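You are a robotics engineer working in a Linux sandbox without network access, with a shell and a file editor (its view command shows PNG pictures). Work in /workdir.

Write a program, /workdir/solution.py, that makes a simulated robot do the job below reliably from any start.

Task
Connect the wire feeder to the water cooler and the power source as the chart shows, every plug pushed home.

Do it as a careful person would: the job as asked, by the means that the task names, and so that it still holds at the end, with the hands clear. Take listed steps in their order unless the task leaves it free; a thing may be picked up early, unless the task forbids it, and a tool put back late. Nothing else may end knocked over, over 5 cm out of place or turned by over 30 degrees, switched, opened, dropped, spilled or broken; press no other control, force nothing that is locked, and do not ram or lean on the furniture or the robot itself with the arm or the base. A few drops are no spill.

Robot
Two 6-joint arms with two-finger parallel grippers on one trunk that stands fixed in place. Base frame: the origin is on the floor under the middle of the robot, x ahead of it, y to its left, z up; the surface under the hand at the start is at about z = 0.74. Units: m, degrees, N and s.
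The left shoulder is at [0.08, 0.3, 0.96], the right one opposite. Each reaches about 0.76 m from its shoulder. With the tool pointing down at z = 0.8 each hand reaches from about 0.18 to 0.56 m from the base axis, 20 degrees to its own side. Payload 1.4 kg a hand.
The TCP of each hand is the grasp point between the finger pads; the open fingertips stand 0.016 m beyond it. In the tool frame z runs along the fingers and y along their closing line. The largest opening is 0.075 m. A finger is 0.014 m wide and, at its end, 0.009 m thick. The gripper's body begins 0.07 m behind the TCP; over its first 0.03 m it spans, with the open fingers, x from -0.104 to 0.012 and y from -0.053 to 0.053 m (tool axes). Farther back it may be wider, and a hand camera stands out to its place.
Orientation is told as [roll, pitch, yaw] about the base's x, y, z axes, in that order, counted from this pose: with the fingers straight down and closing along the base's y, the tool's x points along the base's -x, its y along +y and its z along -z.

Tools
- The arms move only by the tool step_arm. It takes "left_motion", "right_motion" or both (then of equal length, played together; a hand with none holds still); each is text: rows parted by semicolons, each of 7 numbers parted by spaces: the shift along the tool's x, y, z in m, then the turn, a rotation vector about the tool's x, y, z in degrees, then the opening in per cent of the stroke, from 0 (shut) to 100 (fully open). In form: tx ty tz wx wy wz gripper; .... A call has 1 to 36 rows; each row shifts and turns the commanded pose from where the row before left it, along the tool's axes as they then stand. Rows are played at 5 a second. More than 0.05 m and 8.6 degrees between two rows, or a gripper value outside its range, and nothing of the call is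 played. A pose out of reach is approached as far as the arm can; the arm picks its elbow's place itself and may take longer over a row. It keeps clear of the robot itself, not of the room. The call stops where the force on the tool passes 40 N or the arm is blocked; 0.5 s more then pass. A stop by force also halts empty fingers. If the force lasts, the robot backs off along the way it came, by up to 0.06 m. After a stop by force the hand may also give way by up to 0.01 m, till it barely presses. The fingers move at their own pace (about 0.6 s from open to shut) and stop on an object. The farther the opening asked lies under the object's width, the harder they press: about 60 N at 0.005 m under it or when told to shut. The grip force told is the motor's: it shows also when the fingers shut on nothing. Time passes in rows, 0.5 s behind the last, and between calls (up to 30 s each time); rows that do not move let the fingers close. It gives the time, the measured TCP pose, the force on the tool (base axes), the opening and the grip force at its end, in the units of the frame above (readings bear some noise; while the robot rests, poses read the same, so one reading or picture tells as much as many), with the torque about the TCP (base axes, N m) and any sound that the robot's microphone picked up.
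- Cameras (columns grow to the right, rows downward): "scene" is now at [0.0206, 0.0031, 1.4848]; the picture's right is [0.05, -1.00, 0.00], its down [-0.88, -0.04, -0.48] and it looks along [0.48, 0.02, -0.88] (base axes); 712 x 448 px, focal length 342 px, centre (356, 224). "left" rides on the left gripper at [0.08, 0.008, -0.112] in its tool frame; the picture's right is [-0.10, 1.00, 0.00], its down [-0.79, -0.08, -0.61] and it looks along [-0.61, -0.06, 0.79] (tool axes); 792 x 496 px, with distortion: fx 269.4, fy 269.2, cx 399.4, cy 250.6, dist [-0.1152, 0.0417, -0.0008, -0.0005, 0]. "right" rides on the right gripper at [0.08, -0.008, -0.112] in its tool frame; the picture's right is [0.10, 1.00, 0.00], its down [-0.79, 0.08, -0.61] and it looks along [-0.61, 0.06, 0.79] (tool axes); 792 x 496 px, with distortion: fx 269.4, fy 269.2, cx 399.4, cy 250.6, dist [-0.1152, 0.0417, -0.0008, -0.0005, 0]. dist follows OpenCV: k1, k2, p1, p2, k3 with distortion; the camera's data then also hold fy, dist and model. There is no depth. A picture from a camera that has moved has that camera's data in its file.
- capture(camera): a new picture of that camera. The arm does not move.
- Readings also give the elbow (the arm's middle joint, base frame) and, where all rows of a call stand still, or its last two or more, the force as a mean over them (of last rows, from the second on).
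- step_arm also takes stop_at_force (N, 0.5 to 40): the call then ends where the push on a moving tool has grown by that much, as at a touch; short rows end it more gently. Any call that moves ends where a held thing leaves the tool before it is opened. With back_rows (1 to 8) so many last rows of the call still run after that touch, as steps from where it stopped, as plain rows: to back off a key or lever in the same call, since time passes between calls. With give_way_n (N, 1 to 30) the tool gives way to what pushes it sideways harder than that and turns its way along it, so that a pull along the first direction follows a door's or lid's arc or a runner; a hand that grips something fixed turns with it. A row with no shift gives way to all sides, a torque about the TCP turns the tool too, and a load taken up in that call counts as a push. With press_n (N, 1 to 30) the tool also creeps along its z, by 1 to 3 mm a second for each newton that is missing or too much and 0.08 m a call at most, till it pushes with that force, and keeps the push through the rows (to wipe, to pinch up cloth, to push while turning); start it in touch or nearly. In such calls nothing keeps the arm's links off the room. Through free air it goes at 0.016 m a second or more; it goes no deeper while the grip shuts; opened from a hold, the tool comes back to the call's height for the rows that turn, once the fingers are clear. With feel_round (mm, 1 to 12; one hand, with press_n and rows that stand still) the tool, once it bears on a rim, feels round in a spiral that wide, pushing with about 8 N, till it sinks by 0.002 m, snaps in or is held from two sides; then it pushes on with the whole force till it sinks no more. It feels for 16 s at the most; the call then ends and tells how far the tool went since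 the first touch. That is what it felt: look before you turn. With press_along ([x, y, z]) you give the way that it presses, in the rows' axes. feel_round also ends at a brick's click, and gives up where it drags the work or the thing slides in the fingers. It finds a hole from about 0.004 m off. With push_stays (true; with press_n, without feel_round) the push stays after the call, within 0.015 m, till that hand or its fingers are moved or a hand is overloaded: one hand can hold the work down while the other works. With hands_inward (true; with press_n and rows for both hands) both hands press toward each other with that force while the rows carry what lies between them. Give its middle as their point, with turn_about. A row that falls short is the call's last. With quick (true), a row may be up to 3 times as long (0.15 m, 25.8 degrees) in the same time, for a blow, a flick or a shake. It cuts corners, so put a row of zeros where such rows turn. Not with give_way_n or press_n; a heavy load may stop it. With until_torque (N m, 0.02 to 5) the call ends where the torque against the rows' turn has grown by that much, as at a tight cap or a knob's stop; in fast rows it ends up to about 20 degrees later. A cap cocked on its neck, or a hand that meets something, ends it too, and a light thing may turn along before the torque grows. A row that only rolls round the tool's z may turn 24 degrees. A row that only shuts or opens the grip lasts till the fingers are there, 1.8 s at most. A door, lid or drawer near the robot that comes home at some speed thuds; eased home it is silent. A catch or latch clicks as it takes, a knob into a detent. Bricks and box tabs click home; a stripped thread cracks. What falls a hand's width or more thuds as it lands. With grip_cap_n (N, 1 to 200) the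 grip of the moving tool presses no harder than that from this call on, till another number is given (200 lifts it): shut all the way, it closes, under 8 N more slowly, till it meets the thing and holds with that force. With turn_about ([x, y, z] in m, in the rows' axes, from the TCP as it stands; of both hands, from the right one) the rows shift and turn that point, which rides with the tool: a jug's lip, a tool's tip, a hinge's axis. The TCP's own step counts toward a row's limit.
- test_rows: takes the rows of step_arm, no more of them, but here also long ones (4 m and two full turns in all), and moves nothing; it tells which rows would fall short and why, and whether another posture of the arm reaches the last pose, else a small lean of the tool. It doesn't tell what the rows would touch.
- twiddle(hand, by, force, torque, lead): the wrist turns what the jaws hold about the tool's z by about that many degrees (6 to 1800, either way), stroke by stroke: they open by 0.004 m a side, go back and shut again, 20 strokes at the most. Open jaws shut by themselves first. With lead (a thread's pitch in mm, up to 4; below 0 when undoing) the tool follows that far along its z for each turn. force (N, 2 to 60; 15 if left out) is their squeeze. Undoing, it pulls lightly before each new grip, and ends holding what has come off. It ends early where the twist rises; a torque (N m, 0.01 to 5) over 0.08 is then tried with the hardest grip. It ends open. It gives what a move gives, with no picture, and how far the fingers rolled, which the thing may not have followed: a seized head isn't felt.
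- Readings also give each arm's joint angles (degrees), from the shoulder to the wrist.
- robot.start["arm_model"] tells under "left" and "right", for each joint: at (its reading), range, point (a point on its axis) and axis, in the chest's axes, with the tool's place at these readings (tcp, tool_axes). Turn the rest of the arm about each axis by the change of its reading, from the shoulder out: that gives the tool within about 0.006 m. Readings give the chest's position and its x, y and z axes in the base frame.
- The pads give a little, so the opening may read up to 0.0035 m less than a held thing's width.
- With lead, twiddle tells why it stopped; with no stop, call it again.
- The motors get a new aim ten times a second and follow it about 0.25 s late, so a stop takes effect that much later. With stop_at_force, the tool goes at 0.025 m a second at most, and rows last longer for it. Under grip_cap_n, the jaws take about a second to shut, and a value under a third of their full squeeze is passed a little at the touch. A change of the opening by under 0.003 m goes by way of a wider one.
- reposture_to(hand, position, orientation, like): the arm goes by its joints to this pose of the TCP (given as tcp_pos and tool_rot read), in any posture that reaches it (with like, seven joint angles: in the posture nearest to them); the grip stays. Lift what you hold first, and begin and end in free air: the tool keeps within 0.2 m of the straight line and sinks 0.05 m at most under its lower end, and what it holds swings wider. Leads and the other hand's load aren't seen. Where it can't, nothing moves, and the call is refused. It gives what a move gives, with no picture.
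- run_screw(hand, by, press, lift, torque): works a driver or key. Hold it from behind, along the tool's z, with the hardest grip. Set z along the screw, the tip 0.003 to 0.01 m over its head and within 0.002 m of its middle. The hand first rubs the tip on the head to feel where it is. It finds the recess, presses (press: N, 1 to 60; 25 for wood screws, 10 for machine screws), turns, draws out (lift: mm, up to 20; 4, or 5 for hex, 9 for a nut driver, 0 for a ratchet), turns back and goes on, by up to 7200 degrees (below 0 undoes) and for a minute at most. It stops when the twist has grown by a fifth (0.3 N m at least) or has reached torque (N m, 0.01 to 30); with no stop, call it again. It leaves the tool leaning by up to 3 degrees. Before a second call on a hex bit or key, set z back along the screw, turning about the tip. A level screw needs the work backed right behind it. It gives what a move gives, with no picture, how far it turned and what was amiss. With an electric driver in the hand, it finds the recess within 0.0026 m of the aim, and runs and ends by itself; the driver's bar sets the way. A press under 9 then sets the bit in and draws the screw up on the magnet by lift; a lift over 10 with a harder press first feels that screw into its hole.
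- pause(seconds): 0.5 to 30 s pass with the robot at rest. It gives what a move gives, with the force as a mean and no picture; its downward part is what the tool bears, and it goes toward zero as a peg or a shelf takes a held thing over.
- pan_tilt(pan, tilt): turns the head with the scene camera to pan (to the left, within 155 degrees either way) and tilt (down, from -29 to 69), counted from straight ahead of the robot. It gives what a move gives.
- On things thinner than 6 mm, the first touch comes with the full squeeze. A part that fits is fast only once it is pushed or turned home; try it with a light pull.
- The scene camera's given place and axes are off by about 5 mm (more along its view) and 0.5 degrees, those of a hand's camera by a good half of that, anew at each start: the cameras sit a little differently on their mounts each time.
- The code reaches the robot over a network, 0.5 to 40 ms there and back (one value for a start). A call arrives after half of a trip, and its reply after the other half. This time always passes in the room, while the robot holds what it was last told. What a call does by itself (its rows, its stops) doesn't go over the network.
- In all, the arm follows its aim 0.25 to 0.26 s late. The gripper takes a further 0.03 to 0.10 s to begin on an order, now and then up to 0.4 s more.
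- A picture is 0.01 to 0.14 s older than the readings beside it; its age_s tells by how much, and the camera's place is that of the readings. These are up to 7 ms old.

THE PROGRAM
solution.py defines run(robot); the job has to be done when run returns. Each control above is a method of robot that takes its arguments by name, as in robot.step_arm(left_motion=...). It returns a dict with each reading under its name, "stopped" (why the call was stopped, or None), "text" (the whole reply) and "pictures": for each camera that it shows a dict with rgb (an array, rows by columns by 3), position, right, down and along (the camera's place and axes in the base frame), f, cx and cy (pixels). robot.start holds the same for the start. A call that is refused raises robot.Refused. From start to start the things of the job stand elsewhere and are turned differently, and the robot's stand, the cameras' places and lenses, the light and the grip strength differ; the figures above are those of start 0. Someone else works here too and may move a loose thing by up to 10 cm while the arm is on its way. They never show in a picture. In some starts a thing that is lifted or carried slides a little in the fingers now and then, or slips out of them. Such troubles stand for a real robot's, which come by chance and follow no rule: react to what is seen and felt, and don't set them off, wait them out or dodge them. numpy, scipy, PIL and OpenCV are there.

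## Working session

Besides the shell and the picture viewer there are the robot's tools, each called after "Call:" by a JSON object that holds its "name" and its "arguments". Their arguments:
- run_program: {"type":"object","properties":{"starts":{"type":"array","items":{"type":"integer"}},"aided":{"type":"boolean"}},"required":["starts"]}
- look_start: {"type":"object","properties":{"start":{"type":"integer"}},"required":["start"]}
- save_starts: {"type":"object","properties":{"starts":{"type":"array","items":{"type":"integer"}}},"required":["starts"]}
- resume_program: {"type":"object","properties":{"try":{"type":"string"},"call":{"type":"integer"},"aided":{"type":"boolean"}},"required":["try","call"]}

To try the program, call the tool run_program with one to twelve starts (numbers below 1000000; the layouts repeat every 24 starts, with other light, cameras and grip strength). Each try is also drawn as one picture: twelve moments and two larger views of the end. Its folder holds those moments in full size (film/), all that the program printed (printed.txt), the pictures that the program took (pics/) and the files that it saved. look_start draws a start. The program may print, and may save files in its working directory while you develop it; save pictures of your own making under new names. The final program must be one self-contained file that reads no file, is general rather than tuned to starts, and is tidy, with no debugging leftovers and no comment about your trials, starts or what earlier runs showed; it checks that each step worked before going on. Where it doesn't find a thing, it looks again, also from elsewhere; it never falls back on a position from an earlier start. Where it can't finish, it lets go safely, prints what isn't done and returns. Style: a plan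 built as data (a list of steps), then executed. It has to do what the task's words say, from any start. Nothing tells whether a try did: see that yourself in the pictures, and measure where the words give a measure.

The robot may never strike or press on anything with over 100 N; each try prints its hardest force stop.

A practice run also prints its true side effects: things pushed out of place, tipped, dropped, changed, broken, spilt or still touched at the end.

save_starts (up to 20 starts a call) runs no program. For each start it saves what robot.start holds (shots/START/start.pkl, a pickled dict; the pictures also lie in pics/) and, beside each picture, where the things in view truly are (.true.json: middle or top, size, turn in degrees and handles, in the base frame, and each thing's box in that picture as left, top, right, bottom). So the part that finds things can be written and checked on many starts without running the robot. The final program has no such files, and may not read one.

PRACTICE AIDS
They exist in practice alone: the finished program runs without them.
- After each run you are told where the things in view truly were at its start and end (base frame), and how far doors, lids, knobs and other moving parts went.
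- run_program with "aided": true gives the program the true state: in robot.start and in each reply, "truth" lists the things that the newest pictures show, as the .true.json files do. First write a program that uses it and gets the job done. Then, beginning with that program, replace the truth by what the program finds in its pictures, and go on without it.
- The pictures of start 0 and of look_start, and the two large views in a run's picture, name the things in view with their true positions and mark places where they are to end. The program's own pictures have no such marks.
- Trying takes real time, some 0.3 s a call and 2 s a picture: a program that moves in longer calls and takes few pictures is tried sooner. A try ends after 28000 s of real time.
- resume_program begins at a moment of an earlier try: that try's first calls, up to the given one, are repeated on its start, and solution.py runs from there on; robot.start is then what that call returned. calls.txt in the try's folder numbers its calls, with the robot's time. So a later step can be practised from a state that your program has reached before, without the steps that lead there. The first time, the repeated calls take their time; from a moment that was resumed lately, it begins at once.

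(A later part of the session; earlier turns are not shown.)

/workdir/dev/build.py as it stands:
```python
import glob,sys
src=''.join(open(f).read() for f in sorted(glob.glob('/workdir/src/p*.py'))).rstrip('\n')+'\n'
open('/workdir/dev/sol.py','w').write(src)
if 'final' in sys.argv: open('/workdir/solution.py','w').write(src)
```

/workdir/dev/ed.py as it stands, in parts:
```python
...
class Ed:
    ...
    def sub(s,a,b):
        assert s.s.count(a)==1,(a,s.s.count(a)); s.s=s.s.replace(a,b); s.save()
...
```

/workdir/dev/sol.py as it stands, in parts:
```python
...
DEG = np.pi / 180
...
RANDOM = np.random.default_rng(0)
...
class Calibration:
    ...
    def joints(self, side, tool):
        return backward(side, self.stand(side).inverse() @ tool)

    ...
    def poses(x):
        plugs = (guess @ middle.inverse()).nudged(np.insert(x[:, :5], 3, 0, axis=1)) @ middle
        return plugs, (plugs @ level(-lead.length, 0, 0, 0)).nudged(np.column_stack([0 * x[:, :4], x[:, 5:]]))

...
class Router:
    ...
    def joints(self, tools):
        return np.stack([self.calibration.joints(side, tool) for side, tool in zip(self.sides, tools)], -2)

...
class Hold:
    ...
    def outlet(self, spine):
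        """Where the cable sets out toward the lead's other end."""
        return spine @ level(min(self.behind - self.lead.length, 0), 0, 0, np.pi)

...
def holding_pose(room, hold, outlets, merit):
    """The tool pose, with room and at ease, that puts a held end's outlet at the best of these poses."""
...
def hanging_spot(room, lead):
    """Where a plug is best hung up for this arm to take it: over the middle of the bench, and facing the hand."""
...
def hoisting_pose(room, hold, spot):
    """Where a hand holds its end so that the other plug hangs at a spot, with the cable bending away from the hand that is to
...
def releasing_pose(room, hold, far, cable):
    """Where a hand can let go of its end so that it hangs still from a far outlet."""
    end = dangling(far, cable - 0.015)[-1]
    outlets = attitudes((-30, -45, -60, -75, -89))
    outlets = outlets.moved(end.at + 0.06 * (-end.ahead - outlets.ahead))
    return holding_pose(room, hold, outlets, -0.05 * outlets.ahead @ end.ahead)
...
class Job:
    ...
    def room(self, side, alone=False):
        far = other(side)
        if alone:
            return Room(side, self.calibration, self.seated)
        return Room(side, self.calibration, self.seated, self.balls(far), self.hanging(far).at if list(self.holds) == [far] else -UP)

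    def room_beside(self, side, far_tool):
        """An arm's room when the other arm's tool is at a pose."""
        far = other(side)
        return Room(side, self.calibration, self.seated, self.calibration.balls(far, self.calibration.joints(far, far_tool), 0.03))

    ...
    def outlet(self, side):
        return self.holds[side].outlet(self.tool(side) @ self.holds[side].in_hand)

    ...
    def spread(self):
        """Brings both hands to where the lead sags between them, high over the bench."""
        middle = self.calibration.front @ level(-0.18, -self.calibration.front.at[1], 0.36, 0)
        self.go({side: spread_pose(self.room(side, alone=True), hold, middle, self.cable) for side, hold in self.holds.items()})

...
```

```bash
cd /workdir; cat src/p5_motion.py; cat src/p1_model.py
```

```text
# ------------------------------------------------------------------------------ moving the arms

PARKED = np.array([0, -15, 78, 62, 90, 0]) * DEG
JOINT_LEVER = np.array([0.4, 0.45, 0.35, 0.25, 0.2, 0.12])
ROW_SHIFT, ROW_TURN = 0.048, 8.4 * DEG
FINGER_COUNT = 2 * len(FINGER_BALLS)


class Setback(Exception):
    """Something did not work out; the step can be tried again."""


def other(side):
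    return "left" if side == "right" else "right"


def rows_needed(start, end):
    cosine = (np.sum(start.axes * end.axes, (-2, -1)) - 1) / 2
    return np.maximum(np.linalg.norm(end.at - start.at, axis=-1) / ROW_SHIFT,
                      np.arccos(np.clip(cosine, -1, 1)) / ROW_TURN)


class Body:
    """The robot's readings and commands. Its poses are as the arms read them, not calibrated."""

    def __init__(self, robot):
        self.robot = robot
        self.popped = False
        self.note(robot.start)
        self.aim = dict(self.read)
        self.grip = {side: STROKE for side in SIDES}

    def note(self, reply):
        self.read, self.opening, self.force = {}, {}, {}
        for side in SIDES:
            turned = Rotation.from_euler("xyz", reply[side + "_tool_rot"], degrees=True).as_matrix()
            self.read[side] = Pose(np.array(reply[side + "_tcp_pos"], float), turned @ np.diag([-1.0, 1, -1]))
            self.opening[side] = float(reply[side + "_opening"])
            self.force[side] = np.array(reply[side + "_contact_force"], float)
        self.heard = " ".join(line for line in reply["text"].splitlines() if line.startswith("heard"))
        self.popped |= "pop" in self.heard

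    def play(self, paths, pace=1.0, rest=0, **options):
        """Takes the commanded poses, in step, along straight lines through the paths, then rests for some rows."""
        rows = {side: [] for side in paths}
        for poses in zip(*paths.values()):
            count = int(max(rows_needed(self.aim[side], pose) for side, pose in zip(paths, poses)) / pace) + 1
            for side, pose in zip(paths, poses):
                line = self.aim[side].toward(pose, np.linspace(0, 1, count + 1))
                steps = line[:-1].inverse() @ line[1:]
                rows[side] += list(np.column_stack([steps.at, turn_vector(steps.axes) / DEG]))
                self.aim[side] = pose
        texts = {side: [" ".join(f"{value:.5f}" for value in (*row, min(100 * self.grip[side] / STROKE, 100)))
                        for row in rows[side] + [np.zeros(6)] * rest] for side in paths}
        for first in range(0, max(map(len, texts.values())), 36):
            try:
                reply = self.robot.step_arm(**{side + "_motion": ";".join(texts[side][first:first + 36]) for side in paths}, **options)
                self.note(reply)
                trouble = reply["stopped"]
            except self.robot.Refused as refusal:
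                trouble = f"refused: {refusal}"
            if trouble:
                self.aim.update({side: self.read[side] for side in paths})
                raise Setback(f"a move was {trouble}")

    def move(self, paths, **options):
        """Like play, but counted from where the tools have got to, which takes out their lag."""
        self.aim.update({side: self.read[side] for side in paths})
        self.play(paths, **options)

    def wait(self, seconds):
        self.note(self.robot.pause(seconds=seconds))

    def set_grip(self, side, opening):
        self.grip[side] = opening
        self.play({side: []}, rest=2)


def gap_between(balls, far_balls):
    """How much farther apart two arms are than they have to be."""
    (centres, radii), (far_centres, far_radii) = balls, far_balls
    apart = np.linalg.norm(centres[..., ::2, None, :] - far_centres[..., None, ::2, :], axis=-1)
    return (apart - radii[::2, None] - far_radii[::2]).min((-2, -1)) - 0.03


def socket_outlet(calibration, colour, machine):
    """Where the cable leaves a plug that sits in this socket."""
    lead = LEADS[colour]
    return calibration.socket(machine, colour) @ level(lead.pin - lead.length, 0, 0, np.pi)


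def hanging_loop(first, last):
    """Points along the drooping cable between two outlets."""
    t = np.linspace(0, 1, 24)[:, None]
    arm = 0.75 * (CABLE_LENGTH - 0.7 * np.linalg.norm(first.at - last.at))
    bulge = 3 * t * (1 - t) * arm * ((1 - t) * first.ahead + t * last.ahead)
    return first.at + t * t * (3 - 2 * t) * (last.at - first.at) + bulge - 0.05 * (4 * t * (1 - t)) ** 1.5 * UP


def dangling(outlets, length):
    """Poses, with x onward, along a cable that hangs free from an outlet. The first index counts along it."""
    lengths = np.linspace(0, length, 31).reshape((-1,) + (1,) * outlets.heading.ndim)
    slant = np.arccos(np.clip(-outlets.ahead[..., 2], -1, 1)) * np.exp(-lengths / BEND_LENGTH)
    steps = np.stack([np.sin(slant), 0 * slant, -np.cos(slant)], -1) * length / 30
    return Pose(outlets.at, spin(2, outlets.heading)) @ Pose(np.cumsum(steps, 0) - (steps + steps[0]) / 2, spin(1, np.pi / 2 - slant))


class Room:
    """What one arm has to keep clear of: firm things, the other arm's balls, and the leads that hang from their sockets."""

    def __init__(self, side, calibration, seated, far_balls=None, far_lead=-UP):
        self.side, self.calibration, self.far_balls = side, calibration, far_balls
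        self.firm = [*calibration.boxes(seated), *TRUNK, *SHOULDERS,
                     Box(calibration.panel("cooler"), (-0.5, WALL + 0.02, -1), (1, 1, 1))]
        outlets = [[socket_outlet(calibration, *end) for end in seated if end[0] == colour] for colour in LEADS]
        self.loops = np.vstack([far_lead] + [hanging_loop(ends[0], ends[-1]) for ends in outlets if ends])

    def leeway(self, q):
        """How far the joints are from their limits, counted as a gap."""
        read = self.calibration.read_joints(self.side, q)
        return 0.15 * np.minimum(read - JOINT_RANGE[:, 0], JOINT_RANGE[:, 1] - read).min(-1) - overstretched(q)

    def reaches(self, tools):
        return self.leeway(self.calibration.joints(self.side, tools)) > 0.002

    def least_turn(self, angles, tools_at):
        """For many tool poses that depend on an angle: the smallest that lets the arm reach at ease, and its merit."""
        angles = np.array(angles) * DEG
        leeway = np.array([self.leeway(self.calibration.joints(self.side, tools_at(angle))) for angle in angles])
        merit = np.where(leeway > 0.002, np.minimum(leeway - 0.014, 0), -1) - 0.012 * np.abs(angles)[:, None]
        return angles[merit.argmax(0)], merit.max(0)

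    def clearance(self, q, opening):
        """The least gap between the arm and anything firm."""
        centres, radii = self.calibration.balls(self.side, q, opening)
        gap = np.min([box.distance(centres) for box in self.firm], 0)
        gap[..., -len(WRIST_BALLS) - 9:] -= 0.006
        gap[..., -2:] += 0.05
        over_bench = centres[..., 2] - TABLE + 0.03 * (np.arange(len(radii)) < FINGER_COUNT)
        least = np.minimum((np.minimum(gap, over_bench) - radii).min(-1), self.leeway(q))
        return least if self.far_balls is None else np.minimum(least, gap_between((centres, radii), self.far_balls))

    def clearance_at(self, tools, opening):
        return self.clearance(self.calibration.joints(self.side, tools), opening)

    def across_to_loops(self, spines, alongs):
        """The least distance, seen from above, between the hanging leads and some points along each spine."""
        return distances(spines.points(grid(alongs, [0], [0]))[..., :2], self.loops[:, :2]).min((-2, -1))

    def gap_to_loops(self, tools, balls):
        """The least gap between the hanging leads and some balls (x, y, z, radius) that ride on the tool."""
        return (distances(tools.points(balls[:, :3]), self.loops).min(-1) - balls[:, 3]).min(-1) - 0.012


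@dataclass
class Mover:
    """An arm about to move. Its load is some points, in the tool's frame, on a lead that it carries: the first on the cable."""
    room: Room
    opening: float
    load: np.ndarray


class Router:
    """Finds clear ways for one arm or for both. Joint angles have one row for each mover.

    Where two movers carry a lead, or one does and its other end is tied to a place, the ends stay within the tether's length.
    """

    def __init__(self, movers, ties, tether):
        self.movers, self.ties, self.tether = movers, ties, tether
        self.calibration = movers[0].room.calibration
        self.sides = [mover.room.side for mover in movers]

    def tools(self, q):
        return [self.calibration.tool(side, q[..., i, :]) for i, side in enumerate(self.sides)]

    def joints(self, tools):
        return np.stack([self.calibration.joints(side, tool) for side, tool in zip(self.sides, tools)], -2)

    def gaps(self, q):
        """Columns of gaps that must stay open, followed by each mover's gap to the lying and hanging leads."""
        firm, soft, ties = [], [], list(self.ties)
        for i, (mover, tool) in enumerate(zip(self.movers, self.tools(q))):
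            firm.append(mover.room.clearance(q[:, i], mover.opening))
            balls = np.vstack([hand_balls(mover.opening), np.column_stack([mover.load, np.full(len(mover.load), 0.02)])])
            low = (tool.points(balls[:, :3])[..., 2] - balls[:, 3]).min(1) - TABLE - 0.025
            soft.append(np.minimum(mover.room.gap_to_loops(tool, balls), low) + 0.01)
            if len(mover.load):
                carried = tool.points(mover.load)
                firm.append(np.min([carried[..., 2] - TABLE] + [box.distance(carried) - 0.008 for box in mover.room.firm], 0)[:, 1:].min(1))
                ties.append(carried[:, 0])
        if len(self.movers) == 2:
            firm.append(gap_between(*(self.calibration.balls(side, q[:, i], 0.03) for i, side in enumerate(self.sides))))
        if len(ties) == 2:
            firm.append(self.tether - np.linalg.norm(ties[0] - ties[1], axis=-1))
        return np.stack(firm + soft, -1)

    def climb_out(self, q):
        """The joint angles straight above these, for each mover as far up as is clear and is needed."""
        count, heights = len(self.movers), []
        for i in range(count):
            lifts = 0.01 * np.arange(15)[:, None] * (np.arange(count) == i)
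            gap = self.gaps(self.joints([tool.moved(lift[:, None] * UP) for tool, lift in zip(self.tools(q), lifts.T)]))
            fine = (gap >= np.minimum(gap[0] - 0.003, 0.012))[:, :-count].all(1) & np.r_[True, gap[:-1, i - count] < 0.02]
            heights.append(0.01 * max(np.argmin(np.r_[fine, False]) - 1, 0))
        return self.joints([tool.moved(height * UP) for tool, height in zip(self.tools(q), heights)])

    def straight(self, start, goal, shares):
        """Joint angles along the way on which the tools go straight."""
        return self.joints([a.toward(b, shares) for a, b in zip(self.tools(start), self.tools(goal))])

    def rows_between(self, start, goal):
        rows = max(rows_needed(a, b) for a, b in zip(self.tools(start), self.tools(goal)))
        return self.straight(start, goal, np.linspace(0, 1, int(np.ceil(rows / 0.9 - 0.001)) + 1))[1:]

    def route(self, start, goal):
        """Joint angles, a row apart, along a clear way that rises out of the leads and sinks among them upright."""
        rise, descent = self.climb_out(start), self.climb_out(goal)
        for margin, mind_leads in ((0.02, True), (0.012, True), (0.012, False), (0.005, False)):
            detour = self.detour(rise, descent, margin, mind_leads)
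            if detour is not None:
                corners = [start, rise, *detour, descent, goal]
                return np.vstack([self.rows_between(a, b) for a, b in zip(corners[:-1], corners[1:])])
        raise Setback("there is no clear way")

    def vias(self, start, goal):
        """Random joint angles round the way that is straight in the joints, and round the one that is straight in the room."""
        shares = RANDOM.uniform(size=200)
        vias = RANDOM.permutation(np.vstack([start + shares[:, None, None] * (goal - start), self.straight(start, goal, shares)]))
        vias[::2, -1] = RANDOM.permutation(vias[::2, -1])
        vias += RANDOM.uniform(0, 0.7, (400, 1, 1)) ** 3 * (PARKED - vias) * [0, 1, 1, 1, 0, 0]
        return vias + RANDOM.uniform(0, 0.25, (400, 1, 1)) ** 2 * RANDOM.normal(size=vias.shape) / JOINT_LEVER

    def detour(self, start, goal, margin, mind_leads):
        """Corners between two sets of joint angles that keep the gaps open by a margin, except near the ends; or None."""
        def distance(a, b):
            return np.linalg.norm((a - b) * JOINT_LEVER, axis=-1).max(-1)

        ends = np.array([start, goal])
        at_ends = self.gaps(ends)

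        def clear(q):
            wanted = np.minimum((at_ends + 0.1 * distance(q[:, None], ends)[..., None]).min(1) - 0.003, margin)
            wanted[:, -len(self.movers):] -= 0.007 if mind_leads else 1
            return (self.gaps(q) >= wanted).all(1)

        def passable(a, b):
            line = self.straight(a, b, np.linspace(0, 1, int(distance(a, b) / 0.015) + 3))
            return (np.abs(np.diff(line, axis=0)) < 20 * DEG).all() and clear(line).all()

        for lift in (0, 0.03, 0.06, 0.09):
            over_start, over_goal = self.joints([tool.moved(lift * UP) for tool in self.tools(ends)])
            if passable(over_start, over_goal) and passable(start, over_start) and passable(over_goal, goal):
                return [over_start, over_goal]
        vias = self.vias(start, goal)
        nodes = np.vstack([ends, vias[clear(vias)][:40]])
        cost = distance(nodes[:, None], nodes) ** 1.2 + 0.02
        checked = set()
        for _ in range(80):
            onward = dijkstra(cost, indices=1, return_predecessors=True)[1]
            if onward[0] < 0:
                break
            chain = [0]
            while chain[-1] != 1:
                chain.append(onward[chain[-1]])
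            for a, b in set(zip(chain[:-1], chain[1:])) - checked:
                if not passable(nodes[a], nodes[b]):
                    cost[a, b] = cost[b, a] = np.inf
                    break
                checked.add((a, b))
            else:
                return nodes[chain[1:-1]]
        return None


"""Connect the wire feeder to the water cooler and the power source as the chart shows.

The job is a list of steps (see make_plan), one for each plug. Lengths are in metres and angles in
radians. The arms' readings are some degrees off, so every picture of the machines' front panels
also refines a calibration, and all planning is done in the calibrated frame.
"""
from contextlib import suppress
from dataclasses import dataclass, field, replace

import cv2
import numpy as np
from scipy.sparse.csgraph import dijkstra
from scipy.spatial.transform import Rotation

MM = 1e-3
DEG = np.pi / 180
UP = np.array([0.0, 0.0, 1.0])

# ------------------------------------------------------------------------------ the things

TABLE = 0.74
SOCKET_ROW = TABLE + 0.055
WALL = 0.32  # from the middle of the cooler to the bench's left end

# The chart: each lead joins two sockets, which are ringed in its colour.
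CHART = {
    "blue": (("feeder", "IN"), ("cooler", "OUT")),
    "red": (("feeder", "OUT"), ("cooler", "IN")),
    "green": (("feeder", "GAS"), ("power", "GAS")),
    "grey": (("feeder", "CTRL"), ("power", "CTRL")),
    "black": (("feeder", "PLUS"), ("power", "PLUS")),
}


@dataclass
class Design:
    """A machine. Places on its front panel are in mm: to the right of its middle, and above its
    lower row of sockets."""
    width: float
    depth: float
    top: float
    paint: str
    sockets: dict
    screws: tuple
    band: tuple
    prints: tuple = ()
    knobs: tuple = ()


MACHINES = {
    "cooler": Design(0.17, 0.24, 0.94, "blue", {"blue": (-40, 0), "red": (40, 0)},
                     screws=(72, -33, 99.5), band=(-78, 78, 111, 137),
                     prints=tuple((-56, 56, v - 2.3, v + 2.3) for v in (56, 65, 74.2, 83.3, 92.3))),
    "feeder": Design(0.29, 0.27, 0.94, "",
                     {"blue": (-110, 0), "red": (-55, 60), "green": (0, 0), "grey": (55, 60),
                      "black": (110, 0)},
                     screws=(131, -33, 99), band=(-136.5, 136.5, 110, 136.5)),
    "power": Design(0.20, 0.30, 0.96, "red", {"green": (-62, 0), "grey": (0, 60), "black": (62, 0)},
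                    screws=(86, -33, 118), band=(-92, 92, 127.7, 155),
                    prints=((-75.6, -31.4, 95.3, 116.4),), knobs=((56, 103),)),
}
RING_RADIUS = 19.3 * MM


@dataclass
class Lead:
    """A lead and how its plugs are held. The parts of a plug run from its tip backward, each as
    (start, end, radius at the start, radius at the end, look) in mm; the last is the cable."""
    parts: tuple
    radius: float
    pin: float
    hold_at: float
    lean: float

    @property
    def length(self):
        return self.parts[-1][0] * MM

    @property
    def body(self):
        """From where to where, behind the tip, the plug's thickest part runs."""
        return np.array(max(self.parts, key=lambda part: part[2])[:2]) * MM

    @property
    def cable_radius(self):
        return self.parts[-1][2] * MM

    @property
    def look(self):
        return self.parts[-1][4]


def hose(colour):
    return Lead(((0, 14, 3.5, 3.5, "brass"), (14, 23, 8.3, 8.3, "brass"), (23, 56, 9, 9, colour),
                 (56, 68, 4.5, 4.5, colour)), 9 * MM, 14 * MM, 53 * MM, 47 * DEG)


LEADS = {
    "blue": hose("blue"),
    "red": hose("red"),
    "green": hose("green"),
    "grey": Lead(((0, 14, 8.5, 8.5, "neutral"), (14, 46, 11.7, 11.7, "light"), (46, 62, 8.5, 6, "dark"),
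                  (62, 74, 4.5, 4.5, "light")), 12 * MM, 14 * MM, 50 * MM, 48.5 * DEG),
    "black": Lead(((0, 20, 6, 6, "brass"), (20, 64, 12.5, 12.5, "dark"), (64, 82, 9.7, 6.5, "dark"),
                   (82, 94, 5, 5, "dark")), 13 * MM, 20 * MM, 62 * MM, 46 * DEG),
}
CABLE_LENGTH = 0.444
STIFF_END = 0.04  # so much of a cable goes straight on from where it is held
BEND_LENGTH = 0.105  # along so much of a hanging cable its slant falls to a third

# ------------------------------------------------------------------------------ geometry


def unit(v):
    return v / np.linalg.norm(v, axis=-1, keepdims=True)


def wrapped(angle):
    return (angle + np.pi) % (2 * np.pi) - np.pi


def spin(axis, angle):
    """Rotation matrices about one coordinate axis."""
    angle = np.asarray(angle, float)
    i, j = (axis + 1) % 3, (axis + 2) % 3
    m = np.zeros(angle.shape + (3, 3))
    m[..., axis, axis] = 1
    m[..., i, i] = m[..., j, j] = np.cos(angle)
    m[..., j, i] = np.sin(angle)
    m[..., i, j] = -np.sin(angle)
    return m


def turn(vector):
    return Rotation.from_rotvec(vector).as_matrix()


def turn_vector(matrix):
    return Rotation.from_matrix(matrix).as_rotvec()


def apply(axes, v):
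    return (axes @ np.asarray(v, float)[..., None])[..., 0]


def grid(*ranges):
    """All combinations of the given values, one to a row."""
    return np.stack(np.meshgrid(*ranges, indexing="ij"), -1).reshape(-1, len(ranges))


@dataclass
class Pose:
    """A place and three axes (the matrix's columns), or an array of them."""
    at: np.ndarray
    axes: np.ndarray

    def __post_init__(self):
        if self.at.shape != self.axes.shape[:-1]:
            shape = np.broadcast_shapes(self.at.shape, self.axes.shape[:-1])
            self.at, self.axes = np.broadcast_to(self.at, shape), np.broadcast_to(self.axes, shape + (3,))

    def __matmul__(self, other):
        return Pose(self.at + apply(self.axes, other.at), self.axes @ other.axes)

    def __getitem__(self, index):
        return Pose(self.at[index], self.axes[index])

    def inverse(self):
        back = np.swapaxes(self.axes, -1, -2)
        return Pose(-apply(back, self.at), back)

    def points(self, local):
        return self.at[..., None, :] + np.asarray(local, float) @ np.swapaxes(self.axes, -1, -2)

    def moved(self, shift):
        return Pose(self.at + shift, self.axes)

    def nudged(self, twist):
        """Shifted and turned by six numbers in its own axes."""
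        return self @ Pose(np.asarray(twist, float)[..., :3], turn(np.asarray(twist, float)[..., 3:]))

    def toward(self, other, share):
        share = np.asarray(share, float)[..., None]
        return Pose(self.at + share * (other.at - self.at),
                    self.axes @ turn(share * turn_vector(self.axes.T @ other.axes)))

    @property
    def ahead(self):
        return self.axes[..., 0]

    @property
    def heading(self):
        return np.arctan2(self.axes[..., 1, 0], self.axes[..., 0, 0])


def distances(points, others):
    """From each point to each of the others."""
    squares = np.square(points).sum(-1)[..., None] + np.square(others).sum(-1) - 2 * points @ others.T
    return np.sqrt(squares.clip(0))


def level(x, y, z, heading):
    x, y, z, heading = np.broadcast_arrays(x, y, z, heading)
    return Pose(np.stack([x, y, z], -1).astype(float), spin(2, heading))


def on_panel(places):
    """Panel places (mm) in the panel's frame, whose x points into the machine."""
    places = np.asarray(places, float) * MM
    return np.stack([0 * places[..., 0], -places[..., 0], places[..., 1]], -1)


def tool_axes(heading, lean, roll=0.0):
    """Fingers down, leaning toward the heading and rolled about it; the jaws close across it."""
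    return spin(2, heading) @ spin(0, roll) @ spin(1, np.pi - np.asarray(lean, float))


@dataclass
class Box:
    pose: Pose
    low: tuple
    high: tuple

    def distance(self, points):
        middle, half = np.add(self.high, self.low) / 2, np.subtract(self.high, self.low) / 2
        out = np.abs((points - self.pose.at) @ self.pose.axes - middle) - half
        return np.linalg.norm(np.maximum(out, 0), axis=-1) + np.minimum(out.max(-1), 0)

    def hit_by(self, origin, rays):
        """How far each ray goes before it enters the box (infinite if it misses)."""
        origin = (origin - self.pose.at) @ self.pose.axes
        rays = rays @ self.pose.axes + 1e-9
        a, b = (self.low - origin) / rays, (self.high - origin) / rays
        enter, leave = np.minimum(a, b).max(-1), np.maximum(a, b).min(-1)
        return np.where((enter < leave) & (enter > 0), enter, np.inf)


# ------------------------------------------------------------------------------ the robot

SIDES = {"left": 1, "right": -1}
STROKE = 0.075
UPPER_ARM, FOREARM, FOREARM_BEND, WRIST_LINK = 0.26405, 0.25224, 13.76 * DEG, 0.0741
WRIST_TO_TCP = np.array([0.0441, 0.0, 0.1662])
JOINT_RANGE = np.array([[-140, 140], [-88, 118], [21, 175], [-88, 88], [2, 178], [-118, 118]]) * DEG
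JOINT_STIFFNESS = np.array([400, 400, 400, 20, 20, 20])
BASE = level(0, 0, 0, 0)
TRUNK = (Box(BASE, (-0.09, -0.44, 0.805), (0.16, 0.44, 0.862)),
         Box(BASE, (-0.12, -0.12, 0.0), (0.10, 0.12, 0.81)),
         Box(BASE, (-0.12, -0.05, 0.86), (0.03, 0.05, 1.40)))
SHOULDERS = tuple(Box(level(0.06, 0.3 * way, 0.86, 0), (-0.05, -0.05, 0), (0.06, 0.05, 0.1)) for way in (-1, 1))

# Balls (x, y, z, radius in mm, tool frame) that fill one finger, from its pad, and the gripper.
FINGER_BALLS = MM * np.array([
    (0, 4, 11, 7), (-2, 7, -10, 9), (-22, 6, -10, 8), (-4, 12, -36, 12), (-28, 12, -36, 12),
    (-50, 8, -34, 9), (-1, 17, -56, 9), (-45, 17, -56, 9), (-70, 8, -47, 8), (-93, 5, -56, 8),
    (-93, 18, -56, 8)])
GRIPPER_BALLS = MM * np.array(
    [(x, y, -74, 11) for x in (-6, -35, -64, -92) for y in (-43, -15, 15, 43)]
    + [(-88, 0, -92, 16), (-44, 0, -105, 30), (-44, 0, -140, 30), (-44, 0, -175, 30),
       (20, 0, -118, 8), (50, 0, -118, 8), (85, 0, -118, 16)])
WRIST_BALLS = MM * np.array(
    [(x, 22 * np.cos(a), 22 * np.sin(a), 16) for x in (-60, -88) for a in np.arange(6) * np.pi / 3]
    + [(-45, 0, -40, 22), (0, -15, -74, 36), (0, 15, -74, 36)])


def skeleton(side, q):
    """The shoulder, the forearm's frame at the elbow, the wrist's frame and the tool."""
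    q1, q2, q3, q4, q5, q6 = np.moveaxis(np.asarray(q, float), -1, 0)
    plane = spin(2, -q1)
    shoulder = np.array([0.06, 0.3 * SIDES[side], 0.96]) + 0.02 * plane[..., 0]
    elbow = Pose(shoulder + UPPER_ARM * (plane @ spin(1, q2))[..., 2], plane @ spin(1, q2 + q3))
    wrist_axes = plane @ spin(1, q2 + q3 + q4)
    wrist = Pose(elbow.at + FOREARM * (plane @ spin(1, q2 + q3 - FOREARM_BEND))[..., 2]
                 + WRIST_LINK * wrist_axes[..., 2], wrist_axes)
    axes = wrist_axes @ spin(0, np.pi / 2 - q5) @ spin(2, -q6)
    return shoulder, elbow, wrist, Pose(wrist.at + axes @ WRIST_TO_TCP, axes)


def forward(side, q):
    return skeleton(side, q)[-1]


def backward(side, tool):
    """The joint angles for a tool pose, elbow up. Where it is too far away, the elbow is stretched beyond its range."""
    wrist = tool.at - tool.axes @ WRIST_TO_TCP - [0.06, 0.3 * SIDES[side], 0.96]
    azimuth = np.arctan2(wrist[..., 1], wrist[..., 0])
    m = spin(2, -azimuth) @ tool.axes
    pitch = np.arctan2(m[..., 0, 2], m[..., 2, 2])
    out = np.hypot(wrist[..., 0], wrist[..., 1]) - 0.02 - WRIST_LINK * np.sin(pitch)
    up = wrist[..., 2] - WRIST_LINK * np.cos(pitch)
    bend = np.arccos(np.clip((out ** 2 + up ** 2 - UPPER_ARM ** 2 - FOREARM ** 2) / (2 * UPPER_ARM * FOREARM), -1, 1))
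    q2 = np.arctan2(out, up) - np.arctan2(FOREARM * np.sin(bend), UPPER_ARM + FOREARM * np.cos(bend))
    q3 = bend + FOREARM_BEND
    return np.stack([-azimuth, q2, q3, wrapped(pitch - q2 - q3), np.pi / 2 + np.arcsin(np.clip(m[..., 1, 2], -1, 1)),
                     -np.arctan2(m[..., 1, 0], m[..., 1, 1])], -1)


def overstretched(q):
    return q[..., 2] < FOREARM_BEND + 1e-6


def hand_balls(opening):
    finger = FINGER_BALLS + [0, opening / 2, 0, 0]
    return np.vstack([finger, finger * [1, -1, 1, 1], GRIPPER_BALLS])


def arm_balls(side, q, opening):
    """Centres and radii of balls that fill an arm: the hand's first, the upper arm's last."""
    shoulder, elbow, wrist, tool = skeleton(side, q)
    hand = hand_balls(opening)
    forearm = [(-0.06, 0, z) for z in (0.2, 0.15, 0.1, 0.05)] + [(-0.02, 0, 0)]
    upper = shoulder[..., None, :] + np.array([[0.8], [0.6], [0.4], [0.2]]) * (elbow.at - shoulder)[..., None, :]
    centres = [tool.points(hand[:, :3]), wrist.points(WRIST_BALLS[:, :3]), elbow.points(forearm), upper]
    radii = [hand[:, 3], WRIST_BALLS[:, 3], [0.035, 0.035, 0.038, 0.055, 0.068], [0.04] * 4]
    return np.concatenate(centres, -2), np.concatenate(radii)
```

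```bash
cd /workdir; cat dev/off.py; cat dev/r1.py; cat dev/harness.py; cat dev/stub.py; cat solution.py; cat dev/sm.py
```

```text
"""offline: the whole job with ideal arms and a follow-the-leader rope. off.py [-v] starts"""
import sys; sys.path.insert(0,'/workdir/dev')
from e1 import *
import sol, harness as H, pickle, time, re
V='-v' in sys.argv; HO='-h' in sys.argv
STEP=0.01
class FB:
    def __init__(s,W): s.W=W; s.im={}; s.found={}
    def plugs(s,lead):
        c=[k for k in LEADS if LEADS[k] is lead][0]; return [(s.W.plug(c,e),0.7) for e in (0,1) if (c,e) not in s.W.fixed]
    def sighting(s,lead,plug,match):
        c=[k for k in LEADS if LEADS[k] is lead][0]; r=s.W.rope[c]
        if np.linalg.norm(r[0]-plug.at[:2])>0.01: r=r[::-1]
        on=np.arange(lead.pin+0.014,lead.length-0.004,0.008); behind=np.r_[on,lead.length+SPINE_STEP*np.arange(1,37)]
        S=np.arange(len(r))*STEP; f=lambda b:np.stack([np.interp(b,S,r[:,0]),np.interp(b,S,r[:,1])],-1)
        p=f(behind); d=f(behind-0.01)-f(behind+0.01)
        p[:len(on)]=plug.at[:2]-on[:,None]*plug.ahead[:2]; d[:len(on)]=plug.ahead[:2]
        return Sighting(plug,match,level(p[:,0],p[:,1],TABLE+np.where(behind<lead.length,lead.radius,lead.cable_radius),np.arctan2(d[:,1],d[:,0])),behind,np.ones(len(behind),bool),s)
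    def lost_ends(s,lead): return []
    def shows(s,look,points):
        if look not in s.im:
            im=-np.ones((1000,1000),np.float32)
            for c in LEADS:
                if LEADS[c].look==look: cv2.polylines(im,[np.rint(s.W.rope[c]*500+[200,500]).astype(np.int32)],False,1.0,5)
            s.im[look]=im
        return sample(s.im[look],points[...,:2]*500+[200,500])
    clutter=Bench.clutter; ends=Bench.ends
class World:
    def __init__(s,n,job):
        T={}
        for cam in('scene','left','right'):
            for t in truth(n,cam): T[(t['name'],tuple(np.round(t.get('centre',[0]),2)))]=t
        F=job.calibration.panel('feeder'); s.rope={}; s.fixed={}
        for c,l in LEADS.items():
            ps=sorted([np.array(k[1][:2]) for k in T if k[0]==c+' plug'],key=lambda p:-p@F.axes[:2,1])
            if len(ps)<2: ps=[ps[0]+0.52*F.axes[:2,1],ps[0]]
            m=(ps[0]+ps[-1])/2; d=unit(ps[-1]-ps[0]); N=round((CABLE_LENGTH+2*l.length)/STEP)+1
            s.rope[c]=m+(np.arange(N)-(N-1)/2)[:,None]*STEP*d
    def fine(s,c): r=s.rope[c]; return np.vstack([r,(r[1:]+r[:-1])/2])
    def plug(s,c,e):
        r=s.rope[c][::1-2*e]; d=r[0]-r[6]; return level(*r[0],TABLE+LEADS[c].radius,np.arctan2(d[1],d[0]))
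    def drag(s,c,e,spine,behind):
        r=s.rope[c][::1-2*e]; k=max(round(behind/STEP)+3,9)
        r[:k]=spine.at[:2]+(behind-np.arange(k)*STEP)[:,None]*unit(spine.ahead[:2])
        if (c,1-e) in s.fixed:
            a,b=r[k-1].copy(),r[-9].copy(); ta=unit(r[k-1]-r[k-2]); tb=unit(r[-8]-r[-9]); t=np.linspace(0,1,len(r)-9-k+2)[:,None]; L=len(t)*STEP*1.1
            r[k-1:-8]=(2*t**3-3*t**2+1)*a+(t**3-2*t**2+t)*L*ta+(3*t**2-2*t**3)*b+(t**3-t**2)*L*tb
        else:
            for i in range(k,len(r)): r[i]=r[i-1]+STEP*unit(unit(r[i]-r[i-1])+0.15*unit(r[i-1]-r[i-2]))
class Out(list):
    def append(s,x):
        if V: print(f'[{time.process_time():.0f}]',x,end=', ',flush=True)
        else: list.append(s,x)
def run(n):
    class R: Refused=Exception
    r=R(); r.start=pickle.load(open(f'/workdir/shots/{n}/start.pkl','rb')); job=Job(r); H.JOB[0]=job; job.arms=list(SIDES)
    job.look('scene',r.start['pictures']['scene']); st=true_state(n); job.calibration.state[:9]=np.where(st!=0,st,job.calibration.state[:9]); W=World(n,job); out=Out(); B=job.body; rows=[0]
    for s in SIDES: B.read[s]=forward(s,PARKED)
    def play(paths,**k):
        for poses in zip(*paths.values()):
            rows[0]+=1
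            for s,p in zip(paths,poses): B.read[s]=B.aim[s]=p
    B.play=play; cur=[None]
    def grip(s,o): B.grip[s]=o; B.opening[s]=o or 2*cur[0].radius-0.002
    B.set_grip=grip
    co=job.close_on
    def close(h,p): cur[0]=h; co(h,p); W.rope[h.colour]=W.rope[h.colour]*0+[2,2]+np.arange(len(W.rope[h.colour]))[:,None]*[0.01,0]
    job.close_on=close
    job.look=lambda *a,**k:None; job.watch_hanging=lambda s,l,p:p; job.view=lambda s:None; sol.Sight=lambda v:type('S',(),{'rise_of':lambda *a:0})()
    sol.fit_hanging=lambda sights,lead,plug,doubt:(plug,plug@level(-lead.length,0,0,0),0.7)
    job.bench=lambda cam:FB(W)
    def aim(h): out.append(H.hs(h).split(' match')[0] if V else H.hs(h)[:2]); return h
    job.aim_again=aim
    def push(p): job.glide(p.side,p.tool_at(job.holds[p.side].lead.pin*INWARD/MM)); out.append('IN')
    Push.run=push
    go=job.go
    def go2(goals,**k):
        r0=rows[0]; t=time.process_time()
        try: go(goals)
        finally:
            if V and set(goals)&set(job.holds): out.append('>'+' '.join(H.ts(s,t) for s,t in goals.items())+f' #{rows[0]-r0}')
    job.go=go2
    pd=job.put_down
    def pd2(h):
        out.append('down'); pd(h); sp=job.tool(h.side)@h.in_hand; r=W.rope[h.colour]
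        r[:]=sp.at[:2]+(h.behind-np.arange(len(r))*STEP)[:,None]*sp.ahead[:2]
    job.put_down=pd2
    for name in ('hoist','let_go','take_hanging'):
        def mk(name,f):
            def g(h): out.append(name[:4]); f(h)
            return g
        setattr(job,name,mk(name,getattr(job,name)))
    sol.MOVES=8; sol.print=lambda *a:out.append('!!'+a[0][-30:])
    t=time.process_time()
    for a,*d in make_plan()[1:7]:
        out.append(('\n  ' if V else '| ')+d[0])
        getattr(job,a)(*d)
    print(n,len(job.seated),f'{time.process_time()-t:.0f}s rows {rows[0]}',(', ' if V else ' ').join(out),flush=True)
for n in sys.argv[1:]:
    if n[0]!='-': run(int(n))
"""offline: collect failing routes"""
import sys; sys.path.insert(0,'/workdir/dev')
argv=sys.argv[1:]; sys.argv=sys.argv[:1]
import off, sol, pickle
from sol import *
np.set_printoptions(precision=3,suppress=True,linewidth=200)
o=Router.route; CASES=[]
def route(r,a,b):
    try: return o(r,a,b)
    except Setback:
        CASES.append((r,a,b)); pickle.dump(CASES,open('/workdir/dev/cases.pkl','wb'))
        print('FAIL',r.sides); print(a/DEG); print(b/DEG)
        line=r.straight(a,b,np.linspace(0,1,9)); print(np.c_[r.gaps(line)*1e3,line.reshape(9,-1)/DEG].round().astype(int)); raise SystemExit
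Router.route=route
for n in argv: off.run(int(n))
"""dev harness: logs calls, snapshots the job; solution.py sets options and calls run"""
import sys,pickle,time,copy,functools,traceback,io,builtins
sys.path.insert(0,'/workdir/dev')
import sol; from sol import *
np.set_printoptions(precision=4,suppress=True,linewidth=200)
class Proxy:
    def __init__(s,robot,n=0):
        s.r=robot; s.start=robot.start; s.Refused=robot.Refused; s.n=n; s.log=[]; s.last=robot.start; s.truth=robot.start.get('truth')
    def __getattr__(s,name):
        if name.startswith('__'): raise AttributeError(name)
        def call(**kw):
            r=getattr(s.r,name)(**kw); s.n+=1
            if 'time_s' in r: s.last=r
            if 'truth' in r and name=='capture': s.truth=r['truth']
            s.log.append((s.n,name,kw,{k:v for k,v in r.items() if k!='pictures'}))
            for l in r['text'].split('\n'):
                if l and not l.startswith(('left_','right_','time_s','chest','head','truth','left joints','right joints','picture','stops so')) and name!='capture': say('   |',l[:120])
            return r
        return call
P=None; LOG=[None]; FAIL=[]
def say(*a):
    if LOG[0] is None: LOG[0]=open('log.txt','w')
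    print(f'[{P.n} {P.last["time_s"]:.0f}s]',*a,file=LOG[0],flush=True)
def told(*a): say('!!',*a); FAIL.append(a)
class Pk(pickle.Pickler):
    def persistent_id(s,o):
        if o is P: return 'robot'
        if isinstance(o,(Bench,View)): return 'none'
class Un(pickle.Unpickler):
    def persistent_load(s,i): return P if i=='robot' else None
def snap(job,tag,extra=None):
    with open(f'snap_{P.n:03d}_{tag}.pkl','wb') as f: Pk(f).dump((job,extra))
def load(f): return Un(open(f,'rb')).load()
def wrap(cls,name,before=None,after=None):
    f=getattr(cls,name)
    def g(self,*a,**k):
        if before: before(self,*a,**k)
        r=f(self,*a,**k)
        if after: after(self,r,*a,**k)
        return r
    setattr(cls,name,g)
def tplug(colour,near):
    c=[t for t in (P.truth or []) if t['name']==colour+' plug' and 'centre' in t]
    return min(c,key=lambda t:np.linalg.norm(np.array(t['centre'])-near)) if c else None
def cmp(colour,plug):
    c=plug.at-plug.ahead*LEADS[colour].length/2; t=tplug(colour,c)
    return '' if t is None else "T(%.0f %.1f %.1f)"%tuple((np.array(t['centre'])-c)@plug.axes*1e3)+f" tilt {t['tilt']}"
def fr(p):
    q=JOB[0].calibration.panel('feeder').inverse()@p; return f'{-q.at[0]*100:.0f}/{q.at[1]*100:+.0f}@{q.heading/DEG:.0f}'
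def hs(h): return f"{h.side[0].upper()}{'!' if h.ready else '~'}{h.machine[0] if h.machine else '*'+h.colour} {fr(h.spine)} s{h.behind*1e3:.0f}{' flip' if h.flip else ''} l{h.lean/DEG:.0f} r{h.roll/DEG:.0f} m{h.merit*1e3:.0f} match {h.sighting.match:.2f}"
def ts(side,tool):
    j=JOB[0]; p=tool@j.holds[side].in_hand; return f'{side[0].upper()} {fr(p)} h{(p.at[2]-TABLE)*100:.0f}'+(f' dip{-np.arcsin(np.clip(p.ahead[2],-1,1))/DEG:.0f}' if abs(p.ahead[2])>0.1 else '')+(f' r{np.arctan2(p.axes[2,1],p.axes[2,2])/DEG:.0f}' if abs(p.axes[2,1])>0.1 else '')
VERB=[0]
def hooks():
    sol.print=told
    wrap(Job,'choose_hold',after=lambda j,h,*a:h or say('nohold')); wrap(Job,'choose_hold',after=lambda j,h,*a:h and say('hold',hs(h),cmp(h.colour,h.sighting.plug)))
    wrap(Job,'aim_again',after=lambda j,h,h0:(AIM.__setitem__(0,h),say('aimed' if h is not h0 else 'BLIND',np.round((h0.spine.inverse()@h.spine).at[:2]*1e3,1),f'{(h.spine.heading-h0.spine.heading)/DEG:.1f}',cmp(h.colour,h.spine@level(h.behind,0,0,0)) if h.ready else '')))
    def grip(b,r,side,o):
        if o==0 and not AIM[0]: say('shut',b.opening[side])
        if o==0 and AIM[0]:
            j=JOB[0]; h=AIM[0]; t=h.tools_at(h.spine)[0]; e=t.inverse()@j.tool(side); say('shut',b.opening[side],'F',b.force[side],'tool err',np.round((j.tool(side).at-t.at)@h.spine.axes*1e3,1),np.round(turn_vector(e.axes)/DEG,1))
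    wrap(Body,'set_grip',after=grip)
    def lk(j,v,cam,*a,**k):
        if cam!='scene':
            d=j.drift[cam]; t=j.calibration.true_tool(cam,j.body.read[cam])
            if VERB[0]>1 or not v.anchored: say('look',cam,v.anchored,'drift',np.round(((d@t).at-t.at)*1e3,1),np.round(turn_vector(d.axes)/DEG,2),np.round(j.calibration.state[Calibration.SLOTS[cam]][:6]/DEG,1))
        elif not v.anchored: say('look scene',v.anchored)
        snap(j,'look',(cam,v.pose))
    wrap(Job,'look',after=lk)
    def ph(p):
        j=p.job; side,mouth,held=p.side,p.mouth,p.plug; h=j.holds[side]; snap(j,'push',(side,h.lead,mouth,held)); PUSH[:]=[side,mouth,held]; say('push',side[0].upper()+h.machine[0],'roll',round(np.arcsin(mouth.axes[2,1])/DEG),'held',np.round((nominal_plug(h.lead).inverse()@held).at*1e3,1),cmp(h.colour,j.tool(side)@held))
    def done(*a):
        if TIPS: say('   tips',''.join(TIPS))
        PUSH.clear(); TIPS.clear()
    wrap(Push,'run',before=ph,after=done); wrap(Push,'find_rim',after=lambda p,r:TIPS.append(' rim %.1f'%(r*1e3))); wrap(Push,'drive',before=lambda p,r:TIPS.append(' [%.1f %.1f %.1f:'%((p.tip[0]-r)*1e3,*p.tip[1:]*1e3)),after=lambda p,d,r:TIPS.append(' =%.1f]'%(d*1e3)))
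    def pl(b,r,paths,*a,**k):
        if PUSH and TIPS and TIPS[-1][-1] in ':)':
            side=PUSH[0]; TIPS.append('(%.1f %.1f %.1f %.0fN)'%(*((JOB[0].tool(side)@PUSH[2]).at-PUSH[1].at)@spin(2,PUSH[1].heading)*1e3,-b.force[side]@PUSH[1].ahead))
    wrap(Body,'play',after=pl)
    wrap(Job,'free_hands',before=done)
    def go(j,goals,**k):
        if set(goals)&set(j.holds): say('carry',' '.join(ts(s,t) for s,t in goals.items()))
    wrap(Job,'go',before=go)
    wrap(Job,'put_down',before=lambda j,h:say('down',h.side[0].upper()))
    wrap(Job,'hoist',before=lambda j,h:say('hoist',h.side[0].upper()))
    wrap(Job,'let_go',before=lambda j,h:say('letgo',h.side[0].upper()))
    wrap(Job,'take_hanging',before=lambda j,h:(AIM.__setitem__(0,None),say('take',other(h.side)[0].upper())),after=lambda j,r,h:say('taken',j.body.opening[other(h.side)],np.round((nominal_plug(h.lead).inverse()@j.holds[other(h.side)].plug).at*1e3,1)))
    wrap(Job,'view',after=lambda j,v,*a,**k:(setattr(v,'n',P.n),setattr(v,'raw',v.pose)))
    wrap(Sight,'rise_of',after=lambda s,r,lead,plug:(say('rise %.1f'%(r*1e3)),pickle.dump((lead,plug,s.view.pose,s.view.camera,JOB[0].calibration.mount,JOB[0].body.opening,r),open(f'rise_{P.n:03d}.pkl','wb'))))
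    ofit=sol.fit_hanging
    def fh(sights,lead,guess,doubt):
        plug,cab,m=ofit(sights,lead,guess,doubt); colour=[c for c in LEADS if LEADS[c] is lead][0]; d=guess.inverse()@plug; mid=level(-lead.length/2,0,0,0)
        say('fit',len(sights),'m%.2f'%m,'moved',np.round((mid.inverse()@d@mid).at*1e3,1),np.round(turn_vector(d.axes)[1:]/DEG,1),'tilt %.1f'%(np.arccos(-plug.ahead[2])/DEG),'b%.1f'%(-(plug.inverse()@cab).ahead[2]/DEG),''.join(str(getattr(s.view,'anchored',''))[:1] for s in sights),cmp(colour,plug))
        pickle.dump((colour,guess,plug,sights[-1].view.pose,sights[-1].view.camera,JOB[0].calibration.mount,JOB[0].tool(sights[-1].view.camera),[(s.view.n,s.view.pose,s.view.raw,getattr(s.view,'anchored',None)) for s in sights]),open(f'fit_{P.n:03d}.pkl','wb')); return plug,cab,m
    sol.fit_hanging=fh
    wrap(Job,'get_bearings',after=lambda j,r:say('arms',j.arms,'mounted',j.mounted))
    def cn(j,colour):
        if sum(c==colour for c,_ in j.seated)<2: say('==',colour,f'real {time.time()-T0:.0f}')
    def ch(j,colour):
        snap(j,'step',colour)
        if time.time()-T0>LIMIT[0]: raise TimeoutError
    wrap(Job,'next_move',before=ch)
    def att(j,action,*a):
        def g(*a):
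            try: action(*a)
            except ValueError: traceback.print_exc(file=LOG[0]); raise
        return oatt(j,g,*a)
    oatt=Job.attempt; Job.attempt=att
    wrap(Job,'connect',before=cn); wrap(Job,'lay_out',before=cn)
    wrap(Job,'__init__',after=lambda j,*a:JOB.__setitem__(0,j))
AIM=[None]
JOB=[None];TIPS=[];PUSH=[];T0=time.time();LIMIT=[1e9]
def start(robot,resume=None,verbose=0):
    global P
    VERB[0]=verbose; hooks()
    P=Proxy(robot,int(resume.split('snap_')[1].split('_')[0]) if resume else 0)
    if resume: JOB[0],extra=load(resume); return JOB[0],extra
    return None,None
def judge(job):
    P.capture(camera='scene'); out=[]
    for colour,lead in LEADS.items():
        for m,_ in CHART[colour]:
            s=job.calibration.socket(m,colour); c=s.at+s.ahead*(lead.pin-lead.length/2); t=tplug(colour,c)
            e=None if t is None else (np.array(t['centre'])-c)@s.axes*1e3
            ok=e is not None and np.abs(e).max()<5; say('end',colour,m,(colour,m) in job.seated,None if e is None else e.round(1))
            if not ok or (colour,m) not in job.seated: out.append(colour+'/'+m[0])
    return out
def run(robot,verbose=1,limit=1200):
    LIMIT[0]=limit; start(robot,None,verbose)
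    try: sol.run(P)
    except TimeoutError: print('TIMEOUT')
    except Exception: traceback.print_exc(file=LOG[0]); print(traceback.format_exc()[-400:])
    finally:
        miss=judge(JOB[0]) if P.truth else '?'; print('seated',len(JOB[0].seated),'missing',miss,'setbacks',len(FAIL),f'real {time.time()-T0:.0f} cpu {time.process_time():.0f}'); finish()
def finish(): pickle.dump(P.log,open('log.pkl','wb'))
import sys; sys.path.insert(0,'/workdir/dev')
import harness
def run(robot): harness.run(robot,1,3000)
import sys; sys.path.insert(0,'/workdir/dev')
import harness, sol
def run(robot):
    sol.make_plan=lambda:[("get_bearings",),("connect","black"),("connect","green")]
    sol.MOVES=9
    harness.run(robot,1,1300)
"""compact log: sm.py run [from_call [to_call]] [-c carries] [-f fits] [-t tips]"""
import sys,re,glob
C,F,T=('-'+k in sys.argv for k in 'cft'); A=[a for a in sys.argv if a[0]!='-']
for d in sorted(glob.glob('/workdir/runs/'+A[1])):
    lo=int(A[2]) if len(A)>2 else 0; hi=int(A[3]) if len(A)>3 else 1e9
    print('#####',d.split('/')[-1],end=''); last=None
    for l in open(d+'/log.txt'):
        m=re.match(r'\[(\d+) (\d+)s\] (.*)',l)
        if not m:
            if 'sol.py' in l or 'Error' in l: print('\n',l.rstrip()[-60:],end='')
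            continue
        n,t,s=int(m[1]),m[2],re.sub(' +',' ',m[3].strip()); w=s.split()
        if not lo<=n<=hi: continue
        if s.startswith('=='): print(f'\n{w[1]} {t}s:',end='')
        elif s.startswith('hold'): print(f' [{n}]',re.sub(r' match| l4[678]| s(53|50|62)\b| r0| l0','',s[5:].split(' T(')[0]),end='')
        elif s.startswith('BLIND'): print(' blind',end='')
        elif s.startswith('nohold'): print(f' [{n}] NOHOLD',end='')
        elif w[0] in('hoist','letgo','down'): print(f' {w[0]}',end='')
        elif w[0]=='rise': print(f' ^{w[1]}',end='')
        elif w[0]=='take': print(f' take{w[1]}{n}',end='')
        elif w[0]=='fit':
            if w[1]=='1': print('.',end='')
            else: print(' ('+w[2]+(' '+s.split('tilt ',1)[1] if F else '')+')',end='')
        elif s.startswith('carry') and C: print(' >'+s[6:],end='')
        elif s.startswith('shut') and 'tool' in s:
            z=float(re.search(r'tool err \[([^\]]*)\]',s)[1].split()[2])
            if z>3.5: print(f' high{z:.0f}',end='')
        elif s.startswith('!!'):
            x=s.split(': ',1)[-1].replace('the force on the tool passed its limit at','').replace('a move was stopped in','')[:48].split('(the')[0]
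            print(' !!"' if x==last else f' !!{n} {x};',end=''); last=x
        elif s.startswith('push'): print(f' push{w[1]}{n}'+(f' roll{w[3]}' if w[3]!='0' else '')+(' '+s[s.find('T('):] if F and 'T(' in s else ''),end='')
        elif s.startswith('tips'): print(f' x{s.count("[")}'+(' '+s[5:] if T else ''),end='')
        elif s.startswith('| heard'): print(' '+s[9:].upper().replace('SNAP','ok'),end='')
        elif s.startswith('| stopped') and ('touch' in s or 'grown' in s or 'push' in s): print(' touch',end='')
        elif 'out of reach' in s: print(' SHORT',end='')
    print()
```

```bash
cd /workdir; cat > /tmp/e.py <<'E'
import sys; sys.path.insert(0,'dev'); from ed import Ed
e=Ed('p6')
e.sub('''def holding_pose(room, hold, outlets, merit):
    """The tool pose, with room and at ease, that puts a held end's outlet at the best of these poses."""''','''def holding_pose(room, hold, outlets, merit, coming_from=None):
    """The tool pose, with room and at ease, that puts a held end's outlet at the best of these poses.

    Coming from given joint angles, the wrist is not to turn by more than its straight way allows.
    """''')
e.sub('''    keep = np.argsort(-merit)[:600]
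    merit = merit[keep] + room_to_hover''','''    if coming_from is not None:
        merit -= 0.05 * (np.abs(q - coming_from)[:, 3:] - 80 * DEG).clip(0).sum(1)
    keep = np.argsort(-merit)[:600]
    merit = merit[keep] + RANDOM.uniform(0, 0.002, len(keep)) + room_to_hover''')
e.sub('def releasing_pose(room, hold, far, cable):','def releasing_pose(room, hold, far, cable, coming_from):')
e.sub('-0.05 * outlets.ahead @ end.ahead)','-0.05 * outlets.ahead @ end.ahead, coming_from)')
e=Ed('p7')
e.sub('''        high = hoisting_pose(self.room(keeper.side, alone=True), keeper, hanging_spot(self.room(side, alone=True), hold.lead))
        low = releasing_pose(self.room_beside(side, high), hold, keeper.outlet(high @ keeper.in_hand), self.cable)
        self.spread()
''','''        self.spread()
        high = hoisting_pose(self.room(keeper.side, alone=True), keeper, hanging_spot(self.room(side, alone=True), hold.lead))
        low = releasing_pose(self.room_beside(side, high), hold, keeper.outlet(high @ keeper.in_hand), self.cable, self.joints(side))
''')
E
cat dev/ed.py; python3 /tmp/e.py; python3 dev/build.py; (python3 dev/off.py 5 7 | sed 's/ hois take let_ take IN IN/ OK/g' & python3 dev/off.py 2 3 | sed 's/ hois take let_ take IN IN/ OK/g'; wait)
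```

```text
import glob
class Ed:
    def __init__(s,p): s.p=p if '/' in p else glob.glob(f'/workdir/src/{p}_*.py')[0]; s.s=open(s.p).read()
    def sub(s,a,b):
        assert s.s.count(a)==1,(a,s.s.count(a)); s.s=s.s.replace(a,b); s.save()
    def cut(s,a,b,new):
        i=s.s.index(a); j=s.s.index(b,i) if b else len(s.s); s.s=s.s[:i]+new+s.s[j:]; s.save()
    def save(s): open(s.p,'w').write(s.s)
2 10 50s rows 897 | black L~ OK | green R~ OK | grey L~ OK | red L~ down | blue L~ OK | red L~ OK
3 10 48s rows 894 | black L~ OK | green L~ OK | grey L~ OK | red R~ down | blue L~ OK | red R~ OK
5 10 49s rows 918 | black L~ OK | green R~ OK | grey R~ OK | red L~ down | blue L~ OK | red L~ OK
7 10 50s rows 941 | black L~ OK | green L~ OK | grey L~ OK | red L~ down | blue L~ OK | red L~ OK
```

```bash
cd /workdir; cp dev/stub.py solution.py; cp -r src old/src14; mkdir -p /tmp/offa; cp -r dev /tmp/offa/; (nohup nice -n 19 python3 dev/off.py 0 1 4 6 8 9 10 11 13 14 15 16 17 18 19 20 21 22 23 12 > /tmp/off_all.txt 2>&1 &)
```

```text
(no output)
```

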